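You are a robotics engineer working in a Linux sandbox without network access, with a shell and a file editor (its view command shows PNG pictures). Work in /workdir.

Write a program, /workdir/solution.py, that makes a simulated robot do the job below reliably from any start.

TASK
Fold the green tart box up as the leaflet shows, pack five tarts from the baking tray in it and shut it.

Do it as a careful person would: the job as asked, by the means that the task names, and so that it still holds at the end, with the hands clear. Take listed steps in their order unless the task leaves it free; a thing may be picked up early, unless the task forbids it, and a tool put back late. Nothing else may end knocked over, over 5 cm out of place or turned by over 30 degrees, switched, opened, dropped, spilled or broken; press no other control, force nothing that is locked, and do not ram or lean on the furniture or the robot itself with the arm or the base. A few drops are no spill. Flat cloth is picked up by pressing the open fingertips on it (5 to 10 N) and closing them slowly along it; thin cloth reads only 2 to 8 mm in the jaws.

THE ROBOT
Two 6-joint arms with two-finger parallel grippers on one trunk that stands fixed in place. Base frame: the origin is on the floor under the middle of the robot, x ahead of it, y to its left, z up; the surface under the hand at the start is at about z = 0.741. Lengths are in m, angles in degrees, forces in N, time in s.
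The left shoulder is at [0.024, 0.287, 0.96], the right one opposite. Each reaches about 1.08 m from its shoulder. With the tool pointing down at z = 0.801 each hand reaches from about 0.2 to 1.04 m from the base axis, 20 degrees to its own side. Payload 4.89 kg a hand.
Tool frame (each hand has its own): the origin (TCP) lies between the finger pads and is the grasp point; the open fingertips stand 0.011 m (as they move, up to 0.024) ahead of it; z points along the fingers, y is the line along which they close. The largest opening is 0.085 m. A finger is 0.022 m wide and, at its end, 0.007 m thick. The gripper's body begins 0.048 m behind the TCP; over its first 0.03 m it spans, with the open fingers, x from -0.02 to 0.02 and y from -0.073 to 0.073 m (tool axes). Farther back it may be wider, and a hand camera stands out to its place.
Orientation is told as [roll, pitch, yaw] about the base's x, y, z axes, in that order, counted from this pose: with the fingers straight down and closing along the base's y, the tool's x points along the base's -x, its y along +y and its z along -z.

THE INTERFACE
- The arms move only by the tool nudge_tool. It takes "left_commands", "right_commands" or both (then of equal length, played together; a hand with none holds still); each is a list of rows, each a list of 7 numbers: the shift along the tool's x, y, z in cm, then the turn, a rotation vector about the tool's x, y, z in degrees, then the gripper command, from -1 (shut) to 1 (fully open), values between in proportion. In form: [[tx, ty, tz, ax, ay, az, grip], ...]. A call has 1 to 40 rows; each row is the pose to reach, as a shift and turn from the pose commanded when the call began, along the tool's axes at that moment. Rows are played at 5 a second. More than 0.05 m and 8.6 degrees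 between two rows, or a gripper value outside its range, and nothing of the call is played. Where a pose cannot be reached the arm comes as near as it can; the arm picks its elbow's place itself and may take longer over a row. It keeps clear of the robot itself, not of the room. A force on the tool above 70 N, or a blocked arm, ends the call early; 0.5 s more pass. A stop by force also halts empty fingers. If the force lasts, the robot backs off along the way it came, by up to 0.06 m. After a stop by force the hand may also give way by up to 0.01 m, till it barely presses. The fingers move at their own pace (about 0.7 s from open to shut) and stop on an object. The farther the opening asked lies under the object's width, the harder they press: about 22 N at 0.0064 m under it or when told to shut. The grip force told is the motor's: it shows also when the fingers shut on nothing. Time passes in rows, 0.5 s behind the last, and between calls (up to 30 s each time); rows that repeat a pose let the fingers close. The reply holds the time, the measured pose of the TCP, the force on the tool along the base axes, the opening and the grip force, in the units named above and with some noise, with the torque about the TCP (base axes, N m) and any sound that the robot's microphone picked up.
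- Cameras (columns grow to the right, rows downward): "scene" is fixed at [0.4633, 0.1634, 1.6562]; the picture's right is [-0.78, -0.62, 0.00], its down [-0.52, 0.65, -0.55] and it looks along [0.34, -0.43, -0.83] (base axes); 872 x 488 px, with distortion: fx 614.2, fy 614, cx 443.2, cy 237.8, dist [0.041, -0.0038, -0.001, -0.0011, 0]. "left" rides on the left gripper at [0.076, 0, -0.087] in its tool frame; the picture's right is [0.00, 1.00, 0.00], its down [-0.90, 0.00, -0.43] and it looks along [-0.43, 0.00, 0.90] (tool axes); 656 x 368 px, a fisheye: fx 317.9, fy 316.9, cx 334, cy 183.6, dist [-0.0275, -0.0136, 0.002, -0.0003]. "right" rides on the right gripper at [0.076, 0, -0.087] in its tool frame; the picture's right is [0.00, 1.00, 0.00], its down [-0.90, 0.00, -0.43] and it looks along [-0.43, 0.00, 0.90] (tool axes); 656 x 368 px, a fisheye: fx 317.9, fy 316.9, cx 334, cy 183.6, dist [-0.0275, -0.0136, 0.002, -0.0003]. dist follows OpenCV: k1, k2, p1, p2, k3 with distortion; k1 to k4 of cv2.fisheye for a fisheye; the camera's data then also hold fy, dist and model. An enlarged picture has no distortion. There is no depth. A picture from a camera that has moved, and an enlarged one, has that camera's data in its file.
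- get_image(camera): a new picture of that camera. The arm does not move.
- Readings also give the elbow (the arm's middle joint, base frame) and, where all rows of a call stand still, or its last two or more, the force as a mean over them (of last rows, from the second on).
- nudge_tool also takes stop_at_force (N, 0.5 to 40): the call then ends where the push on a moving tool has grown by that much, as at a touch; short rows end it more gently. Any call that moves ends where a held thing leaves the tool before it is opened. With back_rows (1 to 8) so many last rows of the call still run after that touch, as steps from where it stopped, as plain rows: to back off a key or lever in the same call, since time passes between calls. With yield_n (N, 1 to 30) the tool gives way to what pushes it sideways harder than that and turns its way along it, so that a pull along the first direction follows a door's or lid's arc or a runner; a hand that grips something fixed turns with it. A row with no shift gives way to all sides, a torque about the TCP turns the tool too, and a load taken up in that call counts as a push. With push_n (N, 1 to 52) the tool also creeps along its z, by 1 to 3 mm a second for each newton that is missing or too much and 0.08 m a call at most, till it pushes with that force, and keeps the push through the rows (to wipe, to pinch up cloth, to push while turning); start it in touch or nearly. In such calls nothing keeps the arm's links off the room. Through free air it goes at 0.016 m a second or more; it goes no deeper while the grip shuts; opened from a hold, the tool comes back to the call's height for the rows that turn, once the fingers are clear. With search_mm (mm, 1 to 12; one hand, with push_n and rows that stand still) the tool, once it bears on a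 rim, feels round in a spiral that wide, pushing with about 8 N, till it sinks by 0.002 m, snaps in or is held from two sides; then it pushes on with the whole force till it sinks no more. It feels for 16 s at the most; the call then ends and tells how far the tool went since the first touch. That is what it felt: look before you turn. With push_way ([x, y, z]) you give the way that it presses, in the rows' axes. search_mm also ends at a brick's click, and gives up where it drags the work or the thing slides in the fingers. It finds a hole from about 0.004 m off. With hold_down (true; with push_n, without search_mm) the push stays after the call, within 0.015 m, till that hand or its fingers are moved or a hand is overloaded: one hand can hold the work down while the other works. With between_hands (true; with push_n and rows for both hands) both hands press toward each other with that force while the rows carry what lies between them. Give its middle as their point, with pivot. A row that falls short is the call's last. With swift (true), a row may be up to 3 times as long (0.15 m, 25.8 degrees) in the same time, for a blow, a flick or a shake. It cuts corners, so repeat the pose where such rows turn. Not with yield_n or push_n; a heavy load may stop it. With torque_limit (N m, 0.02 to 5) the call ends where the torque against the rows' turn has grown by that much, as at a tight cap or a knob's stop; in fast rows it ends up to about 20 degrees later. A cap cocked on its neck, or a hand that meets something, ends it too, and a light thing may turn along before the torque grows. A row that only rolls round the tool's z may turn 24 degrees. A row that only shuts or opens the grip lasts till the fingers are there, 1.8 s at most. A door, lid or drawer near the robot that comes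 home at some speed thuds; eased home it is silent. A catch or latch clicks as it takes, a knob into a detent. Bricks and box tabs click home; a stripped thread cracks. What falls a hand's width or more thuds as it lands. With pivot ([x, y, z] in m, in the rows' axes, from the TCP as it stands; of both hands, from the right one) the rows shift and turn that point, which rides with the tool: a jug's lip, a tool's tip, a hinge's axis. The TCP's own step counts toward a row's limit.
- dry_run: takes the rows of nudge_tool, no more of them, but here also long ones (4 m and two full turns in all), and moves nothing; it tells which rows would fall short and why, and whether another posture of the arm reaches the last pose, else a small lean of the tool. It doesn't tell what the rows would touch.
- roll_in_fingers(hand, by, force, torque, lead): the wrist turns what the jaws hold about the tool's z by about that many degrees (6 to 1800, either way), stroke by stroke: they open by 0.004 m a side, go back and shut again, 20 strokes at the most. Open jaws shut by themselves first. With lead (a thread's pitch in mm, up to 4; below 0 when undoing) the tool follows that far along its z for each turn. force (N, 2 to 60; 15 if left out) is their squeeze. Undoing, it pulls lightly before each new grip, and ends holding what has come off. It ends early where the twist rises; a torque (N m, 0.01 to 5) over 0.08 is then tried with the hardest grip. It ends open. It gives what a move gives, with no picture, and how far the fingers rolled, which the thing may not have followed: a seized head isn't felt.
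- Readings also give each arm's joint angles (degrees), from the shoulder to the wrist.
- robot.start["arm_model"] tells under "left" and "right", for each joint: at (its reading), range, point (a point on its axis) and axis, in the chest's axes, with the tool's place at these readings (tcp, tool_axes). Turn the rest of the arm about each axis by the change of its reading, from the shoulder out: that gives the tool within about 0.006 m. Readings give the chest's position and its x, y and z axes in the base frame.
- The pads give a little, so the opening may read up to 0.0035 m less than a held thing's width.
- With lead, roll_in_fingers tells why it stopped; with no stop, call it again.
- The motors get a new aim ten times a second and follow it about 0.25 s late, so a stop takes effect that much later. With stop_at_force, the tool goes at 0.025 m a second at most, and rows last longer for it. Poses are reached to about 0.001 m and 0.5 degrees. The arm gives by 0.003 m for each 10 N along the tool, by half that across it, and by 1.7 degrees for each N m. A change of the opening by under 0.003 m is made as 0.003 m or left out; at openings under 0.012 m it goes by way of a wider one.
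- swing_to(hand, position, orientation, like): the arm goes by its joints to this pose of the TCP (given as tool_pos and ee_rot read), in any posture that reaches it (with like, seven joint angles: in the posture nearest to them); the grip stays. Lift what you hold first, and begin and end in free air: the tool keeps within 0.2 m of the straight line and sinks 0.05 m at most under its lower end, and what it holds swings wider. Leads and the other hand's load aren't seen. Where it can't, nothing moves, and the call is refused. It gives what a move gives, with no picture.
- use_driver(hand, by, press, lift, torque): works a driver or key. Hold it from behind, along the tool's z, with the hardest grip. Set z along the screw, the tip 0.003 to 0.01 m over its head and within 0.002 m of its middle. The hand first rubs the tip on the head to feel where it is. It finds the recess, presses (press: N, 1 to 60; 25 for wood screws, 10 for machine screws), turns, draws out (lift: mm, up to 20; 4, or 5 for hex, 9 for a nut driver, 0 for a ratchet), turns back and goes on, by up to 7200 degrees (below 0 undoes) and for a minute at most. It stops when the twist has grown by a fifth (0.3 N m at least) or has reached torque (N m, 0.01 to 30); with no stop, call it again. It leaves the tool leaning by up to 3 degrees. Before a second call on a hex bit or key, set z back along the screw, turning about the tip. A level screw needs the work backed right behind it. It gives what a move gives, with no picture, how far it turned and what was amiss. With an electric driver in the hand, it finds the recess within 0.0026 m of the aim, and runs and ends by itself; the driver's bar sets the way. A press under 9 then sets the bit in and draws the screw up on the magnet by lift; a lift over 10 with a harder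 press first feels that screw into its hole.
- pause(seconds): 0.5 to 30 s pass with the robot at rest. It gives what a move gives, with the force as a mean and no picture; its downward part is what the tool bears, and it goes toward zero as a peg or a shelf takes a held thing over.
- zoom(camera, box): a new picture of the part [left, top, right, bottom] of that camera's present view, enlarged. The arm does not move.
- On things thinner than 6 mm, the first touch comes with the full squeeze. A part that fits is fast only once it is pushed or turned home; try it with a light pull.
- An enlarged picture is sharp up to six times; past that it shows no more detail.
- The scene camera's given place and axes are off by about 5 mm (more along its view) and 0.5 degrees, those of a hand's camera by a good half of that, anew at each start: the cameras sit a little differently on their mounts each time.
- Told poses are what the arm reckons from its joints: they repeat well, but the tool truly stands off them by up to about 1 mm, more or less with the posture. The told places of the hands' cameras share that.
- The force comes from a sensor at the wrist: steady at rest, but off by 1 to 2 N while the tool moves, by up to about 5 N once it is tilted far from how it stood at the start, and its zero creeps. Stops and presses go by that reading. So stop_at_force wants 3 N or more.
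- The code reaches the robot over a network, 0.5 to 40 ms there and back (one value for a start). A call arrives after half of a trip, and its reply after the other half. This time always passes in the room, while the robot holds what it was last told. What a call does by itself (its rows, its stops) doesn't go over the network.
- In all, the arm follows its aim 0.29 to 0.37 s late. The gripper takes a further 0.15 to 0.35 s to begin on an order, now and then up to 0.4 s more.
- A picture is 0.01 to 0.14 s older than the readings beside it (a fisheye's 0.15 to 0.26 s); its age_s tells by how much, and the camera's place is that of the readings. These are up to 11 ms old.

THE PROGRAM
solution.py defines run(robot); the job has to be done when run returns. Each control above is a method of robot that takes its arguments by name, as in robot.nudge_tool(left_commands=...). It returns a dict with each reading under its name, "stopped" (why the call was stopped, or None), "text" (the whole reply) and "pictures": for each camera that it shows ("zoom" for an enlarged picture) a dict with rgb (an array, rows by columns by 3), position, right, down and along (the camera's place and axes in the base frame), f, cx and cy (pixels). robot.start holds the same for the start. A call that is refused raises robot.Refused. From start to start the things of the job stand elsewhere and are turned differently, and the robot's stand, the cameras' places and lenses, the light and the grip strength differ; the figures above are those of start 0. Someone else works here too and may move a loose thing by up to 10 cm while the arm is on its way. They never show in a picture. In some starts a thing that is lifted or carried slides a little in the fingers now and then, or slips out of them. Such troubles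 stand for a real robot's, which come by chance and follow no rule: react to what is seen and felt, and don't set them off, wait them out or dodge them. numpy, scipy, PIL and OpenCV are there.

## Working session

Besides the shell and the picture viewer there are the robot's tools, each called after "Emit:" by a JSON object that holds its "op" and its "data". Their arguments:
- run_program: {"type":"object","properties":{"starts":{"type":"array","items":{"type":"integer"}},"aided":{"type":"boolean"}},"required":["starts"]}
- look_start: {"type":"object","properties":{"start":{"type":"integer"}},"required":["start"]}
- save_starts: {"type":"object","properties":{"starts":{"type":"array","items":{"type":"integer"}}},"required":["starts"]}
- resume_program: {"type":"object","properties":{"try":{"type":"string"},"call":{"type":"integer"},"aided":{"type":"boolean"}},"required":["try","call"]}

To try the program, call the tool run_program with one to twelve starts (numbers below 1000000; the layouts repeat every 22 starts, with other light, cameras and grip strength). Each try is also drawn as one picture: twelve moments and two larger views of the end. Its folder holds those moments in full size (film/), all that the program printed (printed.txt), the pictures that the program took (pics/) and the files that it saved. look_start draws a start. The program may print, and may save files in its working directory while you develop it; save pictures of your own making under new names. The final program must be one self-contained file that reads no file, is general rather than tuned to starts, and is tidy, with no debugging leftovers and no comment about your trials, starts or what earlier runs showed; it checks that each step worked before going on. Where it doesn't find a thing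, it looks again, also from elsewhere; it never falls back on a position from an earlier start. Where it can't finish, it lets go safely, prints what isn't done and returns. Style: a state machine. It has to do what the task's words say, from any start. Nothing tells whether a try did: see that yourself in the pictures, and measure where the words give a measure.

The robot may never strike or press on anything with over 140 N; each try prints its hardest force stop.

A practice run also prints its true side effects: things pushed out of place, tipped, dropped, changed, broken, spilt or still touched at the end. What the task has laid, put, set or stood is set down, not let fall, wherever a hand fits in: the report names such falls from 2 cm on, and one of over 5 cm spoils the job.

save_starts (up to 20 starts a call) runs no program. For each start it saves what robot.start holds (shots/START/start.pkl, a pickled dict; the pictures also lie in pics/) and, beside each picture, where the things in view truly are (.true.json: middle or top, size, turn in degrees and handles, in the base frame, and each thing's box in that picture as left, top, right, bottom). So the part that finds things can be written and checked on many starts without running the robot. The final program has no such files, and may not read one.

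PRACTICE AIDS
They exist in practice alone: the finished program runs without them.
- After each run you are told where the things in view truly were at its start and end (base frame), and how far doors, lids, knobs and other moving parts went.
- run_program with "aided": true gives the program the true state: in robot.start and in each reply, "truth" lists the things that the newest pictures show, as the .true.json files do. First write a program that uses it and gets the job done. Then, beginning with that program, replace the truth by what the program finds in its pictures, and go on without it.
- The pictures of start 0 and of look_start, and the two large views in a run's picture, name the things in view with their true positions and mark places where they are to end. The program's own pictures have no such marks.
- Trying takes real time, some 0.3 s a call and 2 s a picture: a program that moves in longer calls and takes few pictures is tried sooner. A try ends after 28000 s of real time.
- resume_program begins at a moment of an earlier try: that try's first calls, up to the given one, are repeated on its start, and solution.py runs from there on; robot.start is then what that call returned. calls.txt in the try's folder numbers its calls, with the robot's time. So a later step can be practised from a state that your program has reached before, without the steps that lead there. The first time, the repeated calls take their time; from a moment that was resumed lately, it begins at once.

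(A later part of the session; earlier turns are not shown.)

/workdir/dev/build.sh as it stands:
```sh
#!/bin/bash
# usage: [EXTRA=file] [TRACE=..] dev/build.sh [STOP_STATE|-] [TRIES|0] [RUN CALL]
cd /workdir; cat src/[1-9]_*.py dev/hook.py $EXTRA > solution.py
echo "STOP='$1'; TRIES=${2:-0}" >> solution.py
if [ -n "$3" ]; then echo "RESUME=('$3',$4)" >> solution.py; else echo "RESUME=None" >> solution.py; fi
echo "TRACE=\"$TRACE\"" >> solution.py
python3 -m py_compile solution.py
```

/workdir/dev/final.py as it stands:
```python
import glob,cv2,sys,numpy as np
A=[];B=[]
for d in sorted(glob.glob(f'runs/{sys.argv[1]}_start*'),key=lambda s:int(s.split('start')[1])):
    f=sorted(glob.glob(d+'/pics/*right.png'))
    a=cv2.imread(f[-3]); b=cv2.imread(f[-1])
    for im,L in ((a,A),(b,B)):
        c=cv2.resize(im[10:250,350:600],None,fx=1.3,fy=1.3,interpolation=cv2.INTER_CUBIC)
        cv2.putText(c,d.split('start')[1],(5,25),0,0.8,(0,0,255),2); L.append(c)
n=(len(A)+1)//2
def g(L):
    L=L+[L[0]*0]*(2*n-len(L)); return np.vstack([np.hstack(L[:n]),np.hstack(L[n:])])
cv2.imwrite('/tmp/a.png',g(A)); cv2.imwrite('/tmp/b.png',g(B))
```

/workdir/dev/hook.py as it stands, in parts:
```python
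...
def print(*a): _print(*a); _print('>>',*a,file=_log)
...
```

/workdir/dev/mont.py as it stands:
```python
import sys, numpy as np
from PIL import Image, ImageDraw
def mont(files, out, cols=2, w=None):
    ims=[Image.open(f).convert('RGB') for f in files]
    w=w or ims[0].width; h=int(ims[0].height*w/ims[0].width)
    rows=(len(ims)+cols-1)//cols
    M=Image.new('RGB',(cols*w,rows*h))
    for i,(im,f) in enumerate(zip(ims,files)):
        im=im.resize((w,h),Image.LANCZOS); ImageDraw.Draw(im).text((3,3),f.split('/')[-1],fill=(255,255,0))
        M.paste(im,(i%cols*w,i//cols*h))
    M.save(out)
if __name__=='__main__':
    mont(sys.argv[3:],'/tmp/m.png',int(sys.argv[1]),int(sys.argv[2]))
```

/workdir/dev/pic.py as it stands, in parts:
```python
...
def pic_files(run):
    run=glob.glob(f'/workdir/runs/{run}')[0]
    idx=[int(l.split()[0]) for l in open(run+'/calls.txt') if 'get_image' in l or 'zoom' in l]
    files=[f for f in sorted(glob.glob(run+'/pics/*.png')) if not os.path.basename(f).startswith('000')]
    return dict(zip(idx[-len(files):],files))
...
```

View /tmp/a.png

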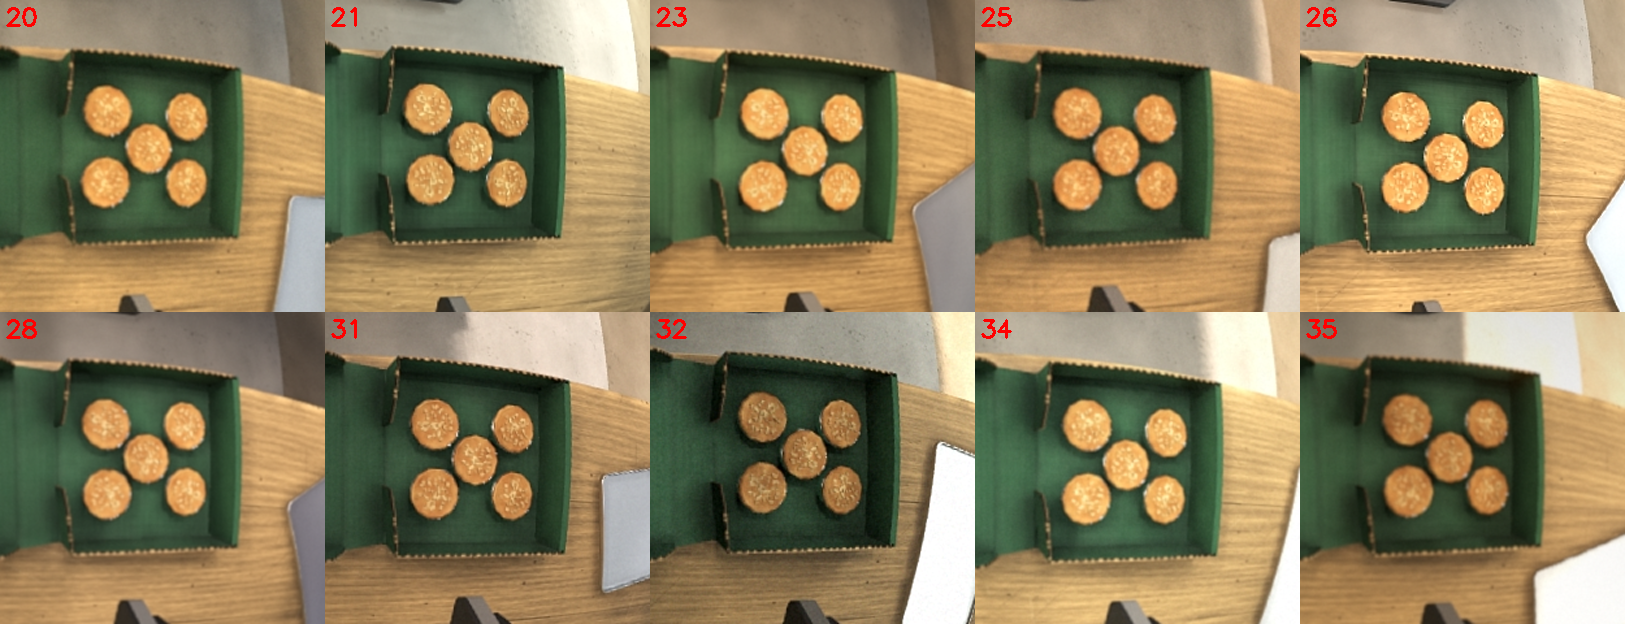

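View /tmp/b.png

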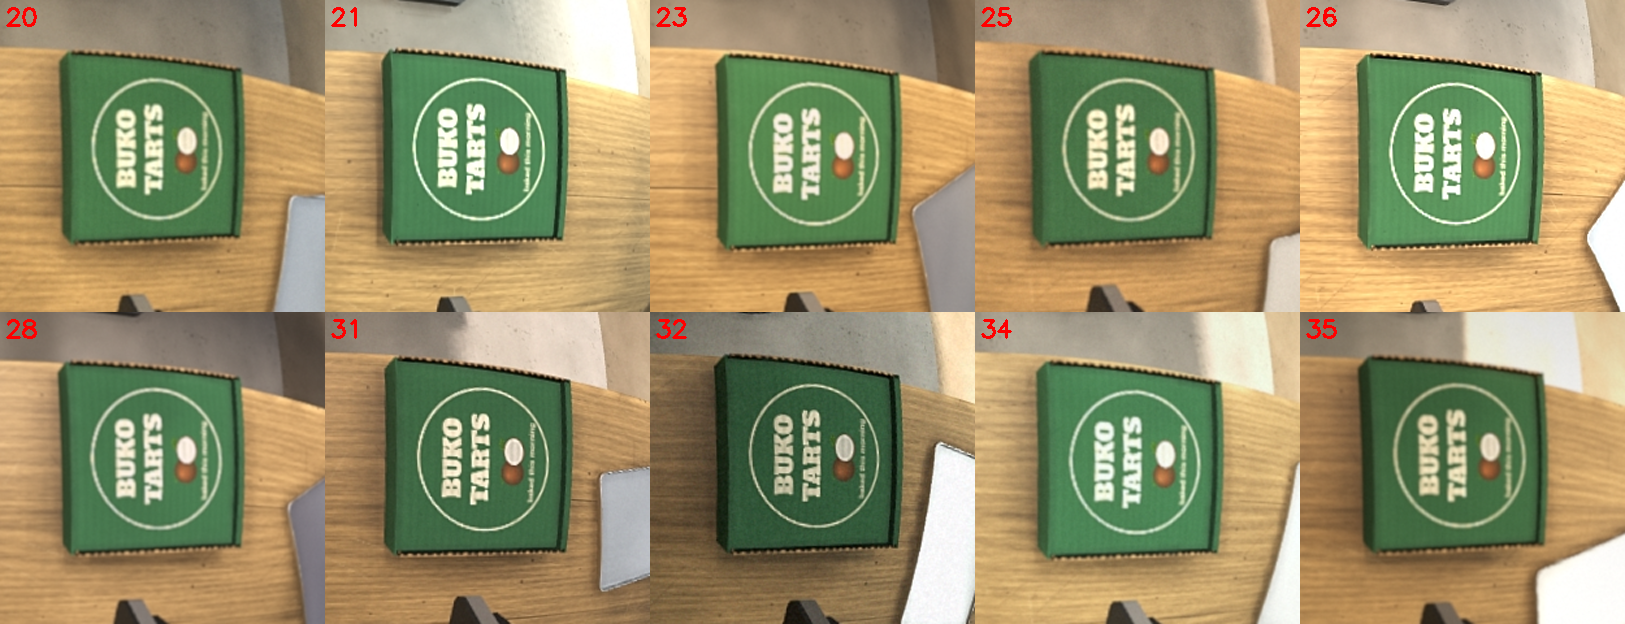

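View /workdir/runs/080_start20/film.png

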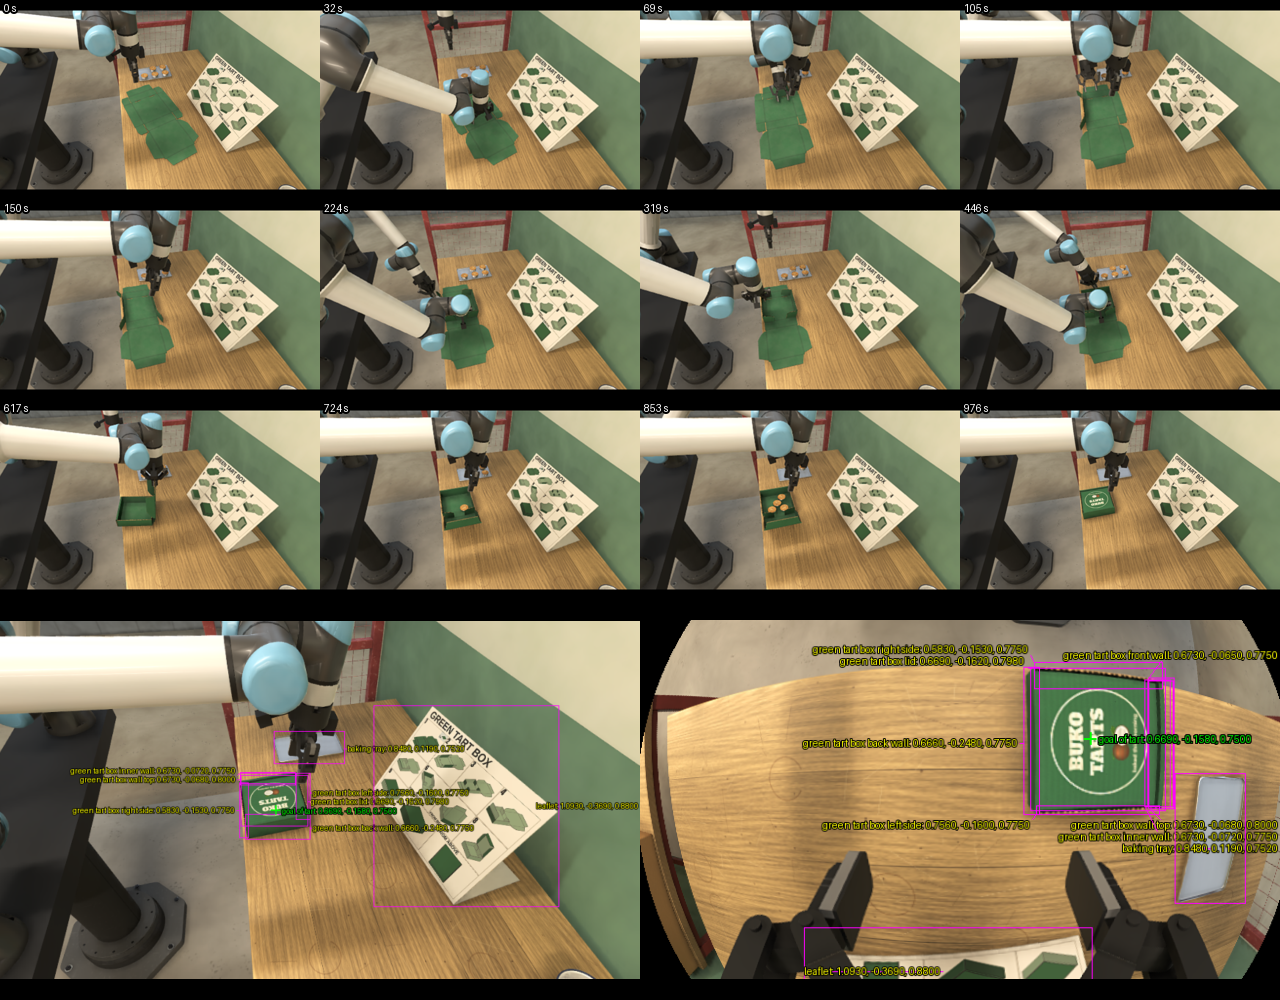

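```bash
cd /workdir && for s in 20 21 23 25 26 28 31 32 34 35; do echo "== $s"; awk '{printf "%s", ($4=="get_image"?"i":($4=="pause"?"P":"."))} END{print ""}' runs/080_start$s/calls.txt; grep -v "nudge_tool$\|get_image$\|pause$" runs/080_start$s/calls.txt | grep -v "as was asked" | cut -c1-150; done; cat dev/pic.py; head -3 runs/080_start20/calls.txt
```

```text
== 20
iii.ii.iii.i....ii.ii.....ii.ii.....ii.ii...ii.......ii.ii...ii............ii.ii...ii.........ii.ii...ii........ii.ii.............ii.....ii...ii.ii.......ii.ii.............ii.....ii.ii.......ii.ii...ii..........ii.......ii.ii.......................ii.ii..................................ii.ii.......ii.i..i....i..i.ii.i..i....i......ii.i..i....i......ii.i..i....i......ii.i..i....i......ii.i..i....i.i.i.ii.i..i....i......ii..ii.........P...ii
== 21
iii.ii.iii.i....ii.ii......ii.ii......ii.ii...ii.......ii.ii...ii............ii.ii...ii.........ii.ii...ii........ii.ii.............ii....ii.ii...ii..........ii.......ii.ii.......................ii.ii..................................ii.ii.......ii.ii.......ii.i..i....i......ii.i..i....i......ii.i.i..i....i.......ii.i..i....i.......ii.i..i....i.......ii..ii.........P...ii
== 23
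iii.ii.iii.i....ii.ii......ii.ii.....ii.ii...ii.......ii.ii.......ii.ii...ii............ii.ii...ii........ii.ii...ii........ii.ii.............ii....ii.ii.......ii.ii...ii..........ii.......ii.ii.......................ii.ii..................................ii.ii.......ii.i..i....i.i.i....ii.i..i....i......ii.i..i....i......ii.i..i....i......ii.i..i....i......ii..ii.........P...ii
== 25
iii.ii.iii.i....ii.ii......ii.ii......ii.ii...ii.......ii.ii...ii............ii.ii...ii.........ii.ii...ii........ii.ii.............ii.....ii.ii...ii..........ii.......ii.ii.......................ii.ii..................................ii.ii.......ii.i..i....i..i.ii.i..i....i......ii.i..i....i......ii.i..i....i......ii.i..i....i......ii.i..i....i.......ii..ii.........P...ii
== 26
iii.ii.iii.i....ii.ii......ii.ii......ii.ii...ii.......ii.ii...ii............ii.ii...ii.........ii.ii...ii........ii.ii.............ii.....ii.ii.......ii.ii...ii..........ii.......ii.ii.......................ii.ii..................................ii.ii.......ii.i..i....i......ii.i..i....i......ii.i..i....i......ii.i..i..ii.i..i....i......ii.i..i....i......ii..ii.........P...ii
== 28
iii.ii.iii.i....ii.ii......ii.ii......ii.ii...ii.......ii.ii...ii............ii.ii...ii........ii.ii...ii........ii.ii.............ii....ii.ii.......ii.ii...ii..........ii.......ii.ii.......................ii.ii..................................ii.ii.......ii.i..i.....ii.i.ii.i..i....i......ii.i..i....i......ii.i..i....i......ii.i..i....i......ii.i..i....ii.i.ii.i..i....i......ii..ii.........P...ii
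== 31
iii.ii.iii.i....ii.ii.....ii.ii.....ii.ii...ii.......ii.ii...ii............ii.ii...ii.........ii.ii...ii........ii.ii.............ii.....ii.ii.......ii.ii...ii..........ii.......ii.ii.......................ii.ii..................................ii.ii.......ii.i..i....i......ii.i..i....i......ii.i..i.....i......ii.i..i....i......ii.i..i....i......ii..ii.........P...ii
== 32
iii.ii.iii.i....ii.ii......ii.ii......ii.ii...ii.......ii.ii.....ii.ii...ii............ii.ii...ii.........ii.ii...ii........ii.ii.............ii.....ii.ii.......ii.ii...ii..........ii.......ii.ii.......................ii.ii..................................ii.ii.......ii.i..i....i......ii.i..i....i......ii.i..i....i......ii.i..i....i......ii.i..i....i.i.....ii..ii.........P...ii
== 34
iii.ii.iii.i....ii.ii......ii.ii......ii.ii.....ii.ii...ii.......ii.ii...ii............ii.ii...ii.........ii.ii...ii........ii.ii.............ii.....ii.ii...ii..........ii.......ii.ii.......................ii.ii..................................ii.ii.......ii.i..i....i......ii.i..i....i......ii.i..i....i......ii.i..i.....i......ii.i..i....i......ii..ii.........P...ii
== 35
iii.ii.iii.i....ii.ii.....ii.ii.....ii.ii...ii.......ii.ii...ii............ii.ii...ii.........ii.ii...ii........ii.ii........ii.ii.......ii.ii.............ii.....ii.ii.......ii.ii...ii..........ii.......ii.ii.......................ii.ii..................................ii.ii.......ii.i..i....i......ii.i..i....i......ii.i..i....i......ii.i..i....ii......ii.i..i.....i......ii..ii.........P...ii
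# pic.py RUN CALL... -> montage of the pictures taken in these calls
import sys,glob,os
def pic_files(run):
    run=glob.glob(f'/workdir/runs/{run}')[0]
    idx=[int(l.split()[0]) for l in open(run+'/calls.txt') if 'get_image' in l or 'zoom' in l]
    files=[f for f in sorted(glob.glob(run+'/pics/*.png')) if not os.path.basename(f).startswith('000')]
    return dict(zip(idx[-len(files):],files))
if __name__=='__main__':
    from mont import mont
    P=pic_files(sys.argv[1]); n=len(sys.argv)-2
    mont([P[int(c)] for c in sys.argv[2:]],'/tmp/m.png',min(n,3) if n!=4 else 2,560 if n>2 else 656)
1 0.0 s get_image
2 0.1 s get_image
3 0.1 s get_image
```

```bash
cd /workdir && python3 - <<'EOF'
import sys,re; sys.path.insert(0,'dev')
from pic import pic_files
from mont import mont
files=[]
for s in (20,25,26,28):
    L=open(f'runs/080_start{s}/calls.txt').read().split('\n')
    t=''.join('i' if 'get_image' in l else 'P' if 'pause' in l else '.' for l in L if l)
    P=pic_files(f'080_start{s}')
    starts=[m.start() for m in re.finditer(r'(?=ii\.i(\.i)?\.\.i)',t)]
    for a,b in zip(starts,starts[1:]):
        seg=t[a:b]
        if not seg.endswith('....'):
            print(s,a+1,seg)
            ii=[k+1 for k in range(a+2,b) if t[k]=='i']
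            files+= [P[ii[0]],P[ii[-1]],P[b+4]]
mont(files,'/tmp/m.png',3,520)
EOF
```

```text
20 300 ii.i..i....i..i.
20 388 ii.i..i....i.i.i.
25 248 ii.i..i....i..i.
26 314 ii.i..i..
28 258 ii.i..i.....ii.i.
28 347 ii.i..i....ii.i.
```

View /tmp/m.png

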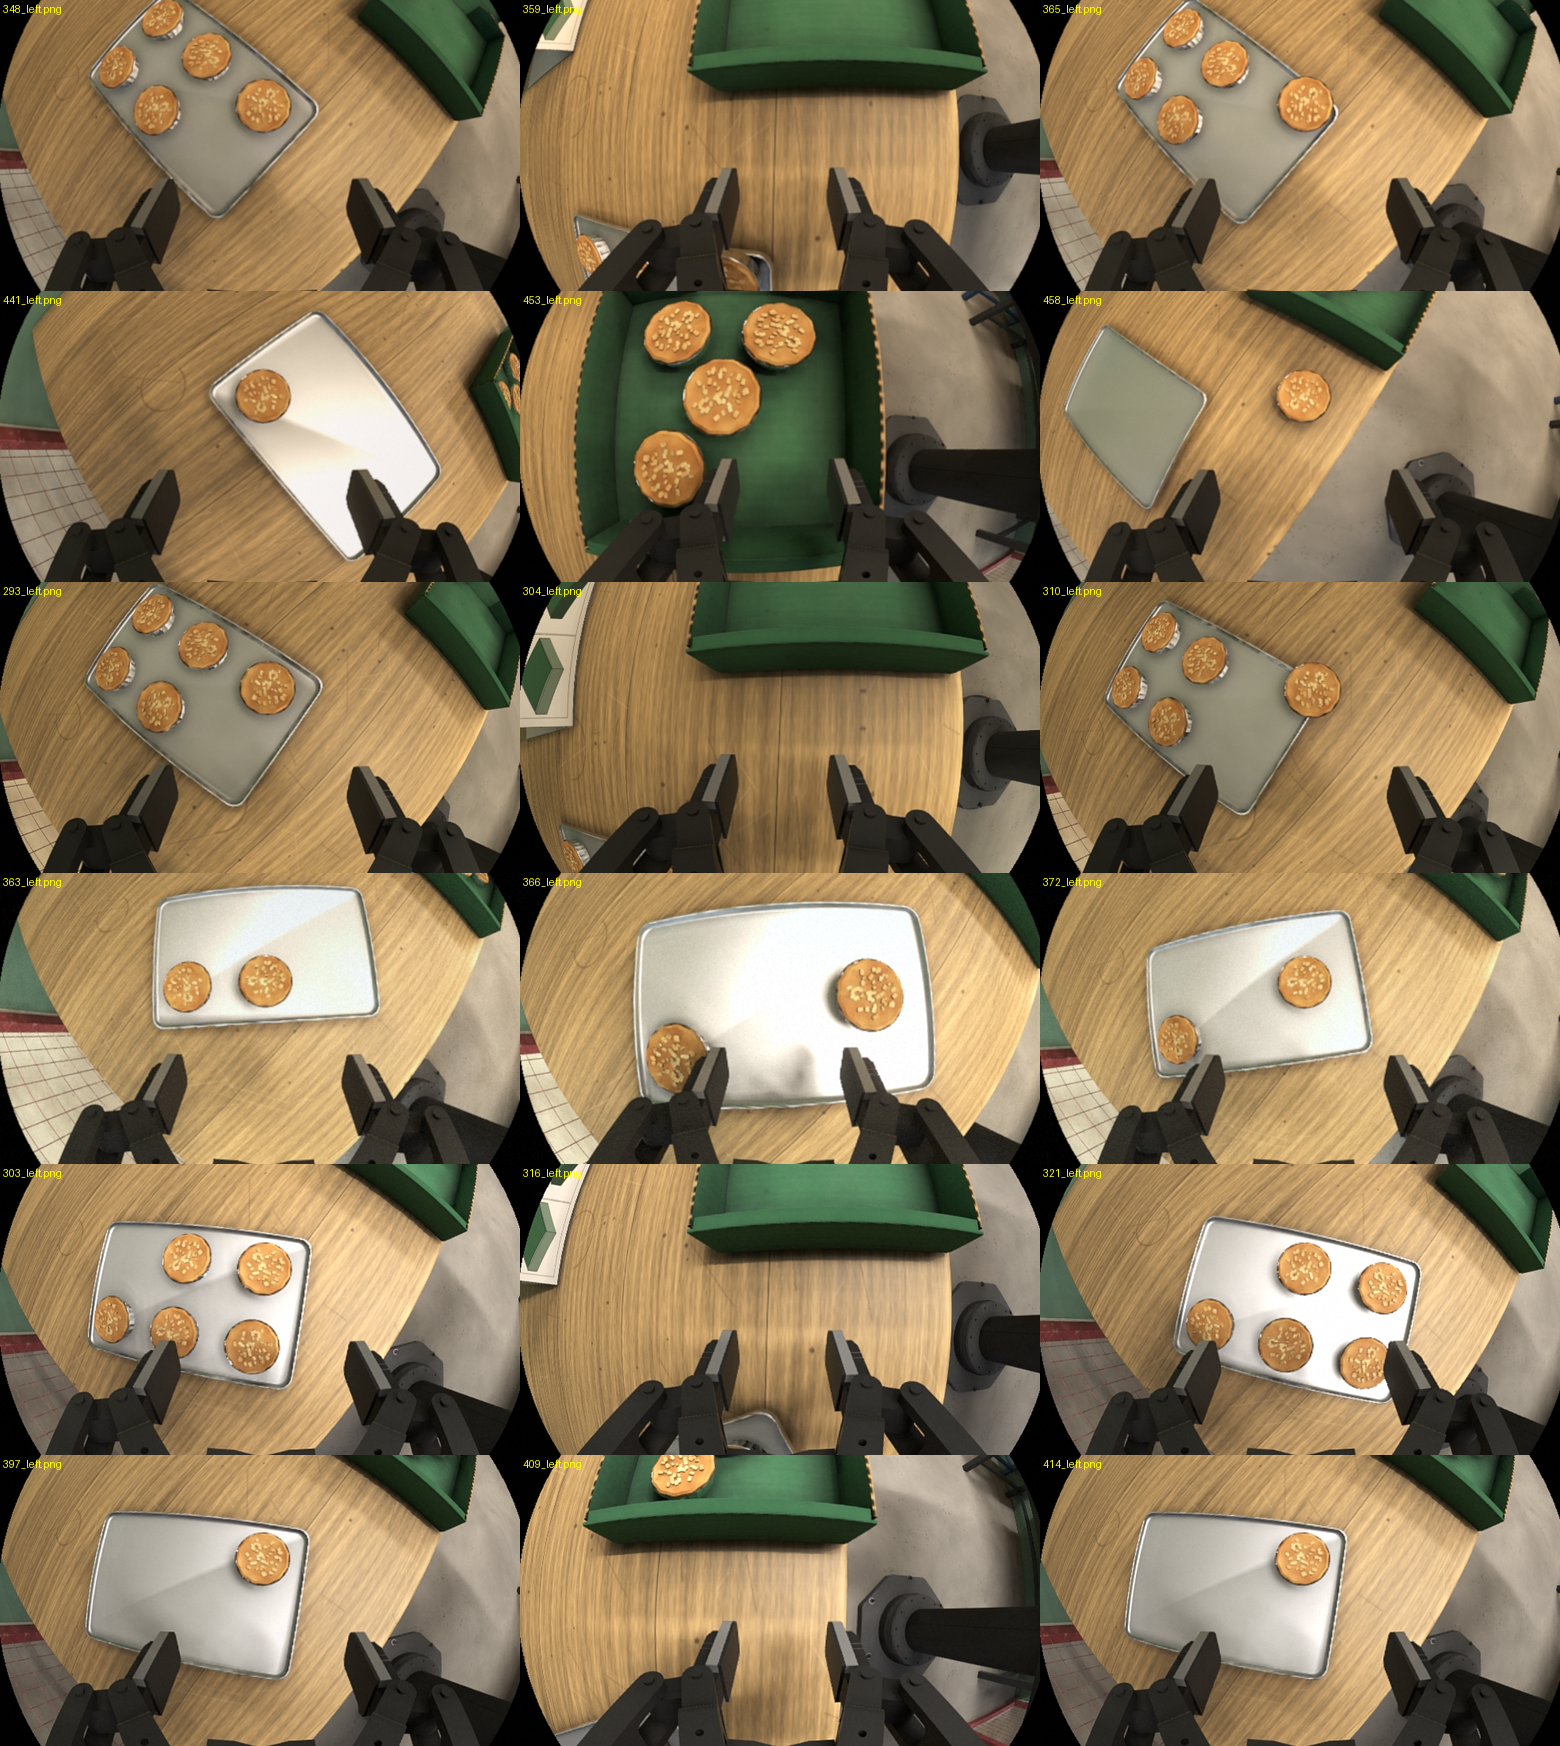

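```bash
cd /workdir; dev/build.sh - 0
```

```text
(no output)
```

Emit:
{"op": "run_program", "data": {"starts": [20,25,28,32], "aided": true}}

```text
start 20: the program ran to its end; ended at 848 s after 369 calls; force stops 0; side effects: none; picture: runs/081_start20/film.png
truly, at the start (base frame, m): green tart box middle [0.742, -0.204, 0.749], turned -168.0 degrees; tart middle [0.921, 0.079, 0.762], turned 87.0 degrees; green tart box inside top [0.743, -0.206, 0.75], turned -168.0 degrees; tart middle [0.771, 0.087, 0.762], turned -73.0 degrees; tart middle [0.85, 0.155, 0.762], turned -123.0 degrees; tart middle [0.925, 0.151, 0.762], turned 137.0 degrees; tart middle [0.846, 0.083, 0.762], turned -173.0 degrees; green tart box right side middle [0.632, -0.227, 0.749], turned to 0.0 degrees (shut 90.0, open 0.0); green tart box right back ear middle [0.656, -0.341, 0.749], turned to 0.0 degrees (shut 90.0, open 0.0); green tart box back wall middle [0.766, -0.319, 0.749], turned to -0.0 degrees (shut 90.0, open 0.0); green tart box right front ear middle [0.609, -0.112, 0.749], turned to -0.0 degrees (shut 90.0, open 0.0); green tart box front wall middle [0.719, -0.089, 0.749], turned to -0.0 degrees (shut 90.0, open 0.0); green tart box wall top middle [0.713, -0.061, 0.749], turned to -0.0 degrees (shut 90.0, open 0.0); green tart box left side middle [0.852, -0.182, 0.749], turned to 0.0 degrees (shut 90.0, open 0.0); green tart box right lid wing middle [0.689, -0.453, 0.749], turned to 0.0 degrees (shut 90.0, open 0.0); green tart box left back ear middle [0.875, -0.296, 0.749], turned to 0.0 degrees (shut 90.0, open 0.0)
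truly, at the end (base frame, m): green tart box inside top [0.666, -0.158, 0.75], turned 178.0 degrees; green tart box wall top middle [0.669, -0.068, 0.8], turned to 86.2 degrees (shut 90.0, open 0.0); green tart box back wall middle [0.663, -0.248, 0.775], turned to 88.7 degrees (shut 90.0, open 0.0); green tart box front wall middle [0.669, -0.065, 0.775], turned to 89.4 degrees (shut 90.0, open 0.0); green tart box inner wall middle [0.669, -0.072, 0.775], turned to 93.0 degrees (shut 90.0, open 0.0); green tart box lid flap middle [0.669, -0.076, 0.776], turned to 87.7 degrees (shut 90.0, open 0.0); green tart box lid middle [0.666, -0.162, 0.798], turned to 92.3 degrees (shut 90.0, open 0.0); green tart box left side middle [0.753, -0.159, 0.775], turned to 89.4 degrees (shut 90.0, open 0.0); baking tray middle [0.848, 0.119, 0.752], turned 87.0 degrees; green tart box right lid wing middle [0.586, -0.157, 0.778], turned to 96.2 degrees (shut 90.0, open 0.0); green tart box right side middle [0.579, -0.153, 0.775], turned to 89.4 degrees (shut 90.0, open 0.0); leaflet middle [1.093, -0.369, 0.88], turned -87.0 degrees
truly, parts that move: green tart box right side turns from 90 (shut) to 0 (open) degrees: 0 at the start, 0 to 154.9 on the way, 89.4 at the end; green tart box right back ear turns from 90 (shut) to 0 (open) degrees: 0 at the start, -59.1 to 151.9 on the way, 89.5 at the end; green tart box back wall turns from 90 (shut) to 0 (open) degrees: -0 at the start, -0.1 to 90.5 on the way, 88.7 at the end; green tart box right front ear turns from 90 (shut) to 0 (open) degrees: -0 at the start, -59.1 to 149.4 on the way, 89.6 at the end; green tart box front wall turns from 90 (shut) to 0 (open) degrees: -0 at the start, -0 to 90.5 on the way, 89.4 at the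 end; green tart box wall top turns from 90 (shut) to 0 (open) degrees: -0 at the start, -0.6 to 97.8 on the way, 86.2 at the end; green tart box left side turns from 90 (shut) to 0 (open) degrees: 0 at the start, 0 to 150.5 on the way, 89.4 at the end; green tart box right lid wing turns from 90 (shut) to 0 (open) degrees: 0 at the start, 0 to 164.7 on the way, 96.2 at the end
Done: the box is folded, holds five tarts and is shut.
calls 369 real 891 NS89 NB90 BW89 NF90 FW89 WT86 FS89 NW96 FB90 IW93 LID92 FF90 FWG97 FL88

start 25: the program ran to its end; ended at 854 s after 367 calls; force stops 0; side effects: none; picture: runs/081_start25/film.png
truly, at the start (base frame, m): green tart box middle [0.748, -0.212, 0.74], turned -170.0 degrees; tart middle [0.884, 0.201, 0.754], turned -111.0 degrees; green tart box inside top [0.749, -0.214, 0.742], turned -170.0 degrees; tart middle [0.896, 0.13, 0.754], turned -161.0 degrees; tart middle [0.958, 0.213, 0.754], turned 149.0 degrees; tart middle [0.97, 0.142, 0.754], turned 99.0 degrees; tart middle [0.822, 0.118, 0.754], turned -61.0 degrees; green tart box right side middle [0.638, -0.232, 0.74], turned to 0.0 degrees (shut 90.0, open 0.0); green tart box right front ear middle [0.617, -0.116, 0.74], turned to -0.0 degrees (shut 90.0, open 0.0); green tart box right back ear middle [0.659, -0.347, 0.74], turned to 0.0 degrees (shut 90.0, open 0.0); green tart box front wall middle [0.727, -0.097, 0.74], turned to -0.0 degrees (shut 90.0, open 0.0); green tart box wall top middle [0.722, -0.068, 0.74], turned to -0.0 degrees (shut 90.0, open 0.0); green tart box back wall middle [0.769, -0.327, 0.74], turned to -0.0 degrees (shut 90.0, open 0.0); green tart box inner wall middle [0.717, -0.04, 0.74],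 turned to 0.0 degrees (shut 90.0, open 0.0); green tart box right lid wing middle [0.689, -0.459, 0.74], turned to 0.0 degrees (shut 90.0, open 0.0); baking tray middle [0.89, 0.166, 0.744], turned 99.0 degrees
truly, at the end (base frame, m): green tart box inside top [0.689, -0.165, 0.742], turned -175.0 degrees; green tart box wall top middle [0.681, -0.075, 0.791], turned to 86.5 degrees (shut 90.0, open 0.0); green tart box back wall middle [0.697, -0.255, 0.766], turned to 89.0 degrees (shut 90.0, open 0.0); green tart box front wall middle [0.681, -0.072, 0.766], turned to 89.4 degrees (shut 90.0, open 0.0); green tart box lid middle [0.689, -0.169, 0.79], turned to 92.1 degrees (shut 90.0, open 0.0); green tart box inner wall middle [0.682, -0.079, 0.766], turned to 92.7 degrees (shut 90.0, open 0.0); green tart box lid flap middle [0.682, -0.083, 0.767], turned to 88.0 degrees (shut 90.0, open 0.0); green tart box left side middle [0.775, -0.156, 0.766], turned to 89.3 degrees (shut 90.0, open 0.0); green tart box right lid wing middle [0.61, -0.173, 0.77], turned to 96.7 degrees (shut 90.0, open 0.0); green tart box right side middle [0.602, -0.171, 0.766], turned to 89.3 degrees (shut 90.0, open 0.0); baking tray middle [0.89, 0.166, 0.744], turned 99.0 degrees; leaflet middle [1.09, -0.212, 0.871], turned -80.0 degrees
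truly, parts that move: green tart box right side turns from 90 (shut) to 0 (open) degrees: 0 at the start, 0 to 154.8 on the way, 89.3 at the end; green tart box right front ear turns from 90 (shut) to 0 (open) degrees: -0 at the start, -58.7 to 149 on the way, 89.6 at the end; green tart box right back ear turns from 90 (shut) to 0 (open) degrees: 0 at the start, -58.6 to 150 on the way, 89.5 at the end; green tart box front wall turns from 90 (shut) to 0 (open) degrees: -0 at the start, -0 to 90.6 on the way, 89.4 at the end; green tart box wall top turns from 90 (shut) to 0 (open) degrees: -0 at the start, -0.2 to 97.9 on the way, 86.5 at the end; green tart box back wall turns from 90 (shut) to 0 (open) degrees: -0 at the start, -0.1 to 90.5 on the way, 89 at the end; green tart box inner wall turns from 90 (shut) to 0 (open) degrees: 0 at the start, 0 to 108.3 on the way, 92.7 at the end; green tart box right lid wing turns from 90 (shut) to 0 (open) degrees: 0 at the start, 0 to 165.5 on the way, 96.7 at the end
Done: the box is folded, holds five tarts and is shut.
calls 367 real 906 NS89 NF90 NB90 FW89 WT86 BW89 IW93 NW97 LID92 FB90 FS89 FF90 FWG95 FL88

start 28: the program ran to its end; ended at 829 s after 369 calls; force stops 0; side effects: none; picture: runs/081_start28/film.png
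truly, at the start (base frame, m): green tart box middle [0.759, -0.252, 0.744], turned 153.0 degrees; tart middle [0.754, 0.205, 0.758], turned 41.0 degrees; green tart box inside top [0.758, -0.253, 0.746], turned 153.0 degrees; tart middle [0.689, 0.166, 0.758], turned -59.0 degrees; tart middle [0.79, 0.143, 0.758], turned 91.0 degrees; tart middle [0.818, 0.243, 0.758], turned 141.0 degrees; tart middle [0.726, 0.104, 0.758], turned -9.0 degrees; green tart box right side middle [0.66, -0.2, 0.744], turned to 0.0 degrees (shut 90.0, open 0.0); green tart box right back ear middle [0.606, -0.304, 0.744], turned to 0.0 degrees (shut 90.0, open 0.0); green tart box right front ear middle [0.714, -0.096, 0.744], turned to -0.0 degrees (shut 90.0, open 0.0); green tart box right lid wing middle [0.561, -0.411, 0.744], turned to 0.0 degrees (shut 90.0, open 0.0); green tart box back wall middle [0.705, -0.356, 0.744], turned to -0.0 degrees (shut 90.0, open 0.0); baking tray middle [0.772, 0.174, 0.748], turned -59.0 degrees; green tart box lid middle [0.654, -0.455, 0.744], turned to -0.0 degrees (shut 90.0, open 0.0); green tart box front wall middle [0.813, -0.148, 0.744], turned to -0.0 degrees (shut 90.0, open 0.0); green tart box wall top middle [0.827, -0.122, 0.744], turned to -0.0 degrees (shut 90.0, open 0.0)
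truly, at the end (base frame, m): green tart box inside top [0.688, -0.161, 0.746], turned -174.0 degrees; green tart box wall top middle [0.679, -0.071, 0.795], turned to 84.9 degrees (shut 90.0, open 0.0); green tart box back wall middle [0.697, -0.251, 0.77], turned to 87.9 degrees (shut 90.0, open 0.0); green tart box front wall middle [0.678, -0.068, 0.77], turned to 89.5 degrees (shut 90.0, open 0.0); green tart box lid middle [0.688, -0.166, 0.794], turned to 92.9 degrees (shut 90.0, open 0.0); green tart box inner wall middle [0.679, -0.075, 0.771], turned to 94.3 degrees (shut 90.0, open 0.0); green tart box lid flap middle [0.679, -0.079, 0.772], turned to 86.9 degrees (shut 90.0, open 0.0); green tart box left side middle [0.774, -0.15, 0.77], turned to 89.4 degrees (shut 90.0, open 0.0); baking tray middle [0.772, 0.174, 0.748], turned -59.0 degrees; green tart box right lid wing middle [0.608, -0.171, 0.774], turned to 96.2 degrees (shut 90.0, open 0.0); green tart box right side middle [0.601, -0.168, 0.77], turned to 89.4 degrees (shut 90.0, open 0.0); leaflet middle [1.097, -0.233, 0.875], turned -89.0 degrees
truly, parts that move: green tart box right side turns from 90 (shut) to 0 (open) degrees: 0 at the start, 0 to 154.8 on the way, 89.4 at the end; green tart box right back ear turns from 90 (shut) to 0 (open) degrees: 0 at the start, -58.8 to 151.8 on the way, 89.5 at the end; green tart box right front ear turns from 90 (shut) to 0 (open) degrees: -0 at the start, -58.8 to 150 on the way, 89.6 at the end; green tart box right lid wing turns from 90 (shut) to 0 (open) degrees: 0 at the start, 0 to 164.7 on the way, 96.2 at the end; green tart box back wall turns from 90 (shut) to 0 (open) degrees: -0 at the start, -0.2 to 90.5 on the way, 87.9 at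 the end; green tart box lid turns from 90 (shut) to 0 (open) degrees: -0 at the start, -1.5 to 93 on the way, 92.9 at the end; green tart box front wall turns from 90 (shut) to 0 (open) degrees: -0 at the start, -0 to 90.6 on the way, 89.5 at the end; green tart box wall top turns from 90 (shut) to 0 (open) degrees: -0 at the start, -0.2 to 97.9 on the way, 84.9 at the end
Done: the box is folded, holds five tarts and is shut.
calls 369 real 916 NS89 NB90 NF90 NW96 BW88 LID93 FW90 WT85 FB90 FWG94 FS89 FF90 IW94 FL87

start 32: the program ran to its end; ended at 853 s after 371 calls; force stops 0; side effects: none; picture: runs/081_start32/film.png
truly, at the start (base frame, m): green tart box middle [0.824, -0.223, 0.733], turned 166.0 degrees; tart middle [0.844, 0.121, 0.747], turned 133.0 degrees; green tart box inside top [0.824, -0.225, 0.735], turned 166.0 degrees; tart middle [0.687, 0.067, 0.747], turned -77.0 degrees; tart middle [0.77, 0.13, 0.747], turned -127.0 degrees; tart middle [0.762, 0.058, 0.747], turned -177.0 degrees; tart middle [0.836, 0.05, 0.747], turned 83.0 degrees; green tart box right back ear middle [0.687, -0.309, 0.733], turned to 0.0 degrees (shut 90.0, open 0.0); green tart box right side middle [0.715, -0.195, 0.733], turned to 0.0 degrees (shut 90.0, open 0.0); green tart box right lid wing middle [0.668, -0.423, 0.733], turned to 0.0 degrees (shut 90.0, open 0.0); green tart box back wall middle [0.795, -0.337, 0.733], turned to -0.0 degrees (shut 90.0, open 0.0); green tart box right front ear middle [0.745, -0.082, 0.733], turned to -0.0 degrees (shut 90.0, open 0.0); green tart box lid middle [0.767, -0.445, 0.733], turned to 0.0 degrees (shut 90.0, open 0.0); baking tray middle [0.766, 0.094, 0.737], turned 83.0 degrees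; green tart box front wall middle [0.853, -0.11, 0.733], turned to -0.0 degrees (shut 90.0, open 0.0); green tart box lid flap middle [0.741, -0.549, 0.733], turned to 0.0 degrees (shut 90.0, open 0.0)
truly, at the end (base frame, m): green tart box middle [0.673, -0.153, 0.733], turned -177.0 degrees; green tart box inside top [0.673, -0.155, 0.735], turned -177.0 degrees; green tart box wall top middle [0.669, -0.064, 0.785], turned to 85.6 degrees (shut 90.0, open 0.0); green tart box back wall middle [0.678, -0.244, 0.759], turned to 89.9 degrees (shut 90.0, open 0.0); green tart box front wall middle [0.669, -0.061, 0.759], turned to 89.5 degrees (shut 90.0, open 0.0); green tart box inner wall middle [0.669, -0.068, 0.76], turned to 93.6 degrees (shut 90.0, open 0.0); green tart box lid flap middle [0.669, -0.072, 0.759], turned to 88.7 degrees (shut 90.0, open 0.0); green tart box lid middle [0.673, -0.158, 0.782], turned to 91.6 degrees (shut 90.0, open 0.0); baking tray middle [0.766, 0.094, 0.737], turned 83.0 degrees; green tart box left side middle [0.76, -0.149, 0.759], turned to 89.4 degrees (shut 90.0, open 0.0); green tart box right lid wing middle [0.593, -0.159, 0.762], turned to 95.5 degrees (shut 90.0, open 0.0); green tart box right side middle [0.587, -0.157, 0.759], turned to 89.4 degrees (shut 90.0, open 0.0)
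truly, parts that move: green tart box right back ear turns from 90 (shut) to 0 (open) degrees: 0 at the start, -59.6 to 151.5 on the way, 89.6 at the end; green tart box right side turns from 90 (shut) to 0 (open) degrees: 0 at the start, 0 to 155.1 on the way, 89.4 at the end; green tart box right lid wing turns from 90 (shut) to 0 (open) degrees: 0 at the start, 0 to 163.5 on the way, 95.5 at the end; green tart box back wall turns from 90 (shut) to 0 (open) degrees: -0 at the start, -0.3 to 90.5 on the way, 89.9 at the end; green tart box right front ear turns from 90 (shut) to 0 (open) degrees: -0 at the start, -59.6 to 150.2 on the way, 89.6 at the end; green tart box lid turns from 90 (shut) to 0 (open) degrees: 0 at the start, -1.5 to 91.7 on the way, 91.6 at the end; green tart box front wall turns from 90 (shut) to 0 (open) degrees: -0 at the start, -0 to 90.5 on the way, 89.5 at the end; green tart box lid flap turns from 90 (shut) to 0 (open) degrees: 0 at the start, -0.9 to 118.9 on the way, 88.7 at the end
Done: the box is folded, holds five tarts and is shut.
calls 371 real 896 NB90 NS89 NW96 BW90 NF90 LID92 FW90 FL89 FB90 FWG95 FS89 WT86 FF90 IW94
```

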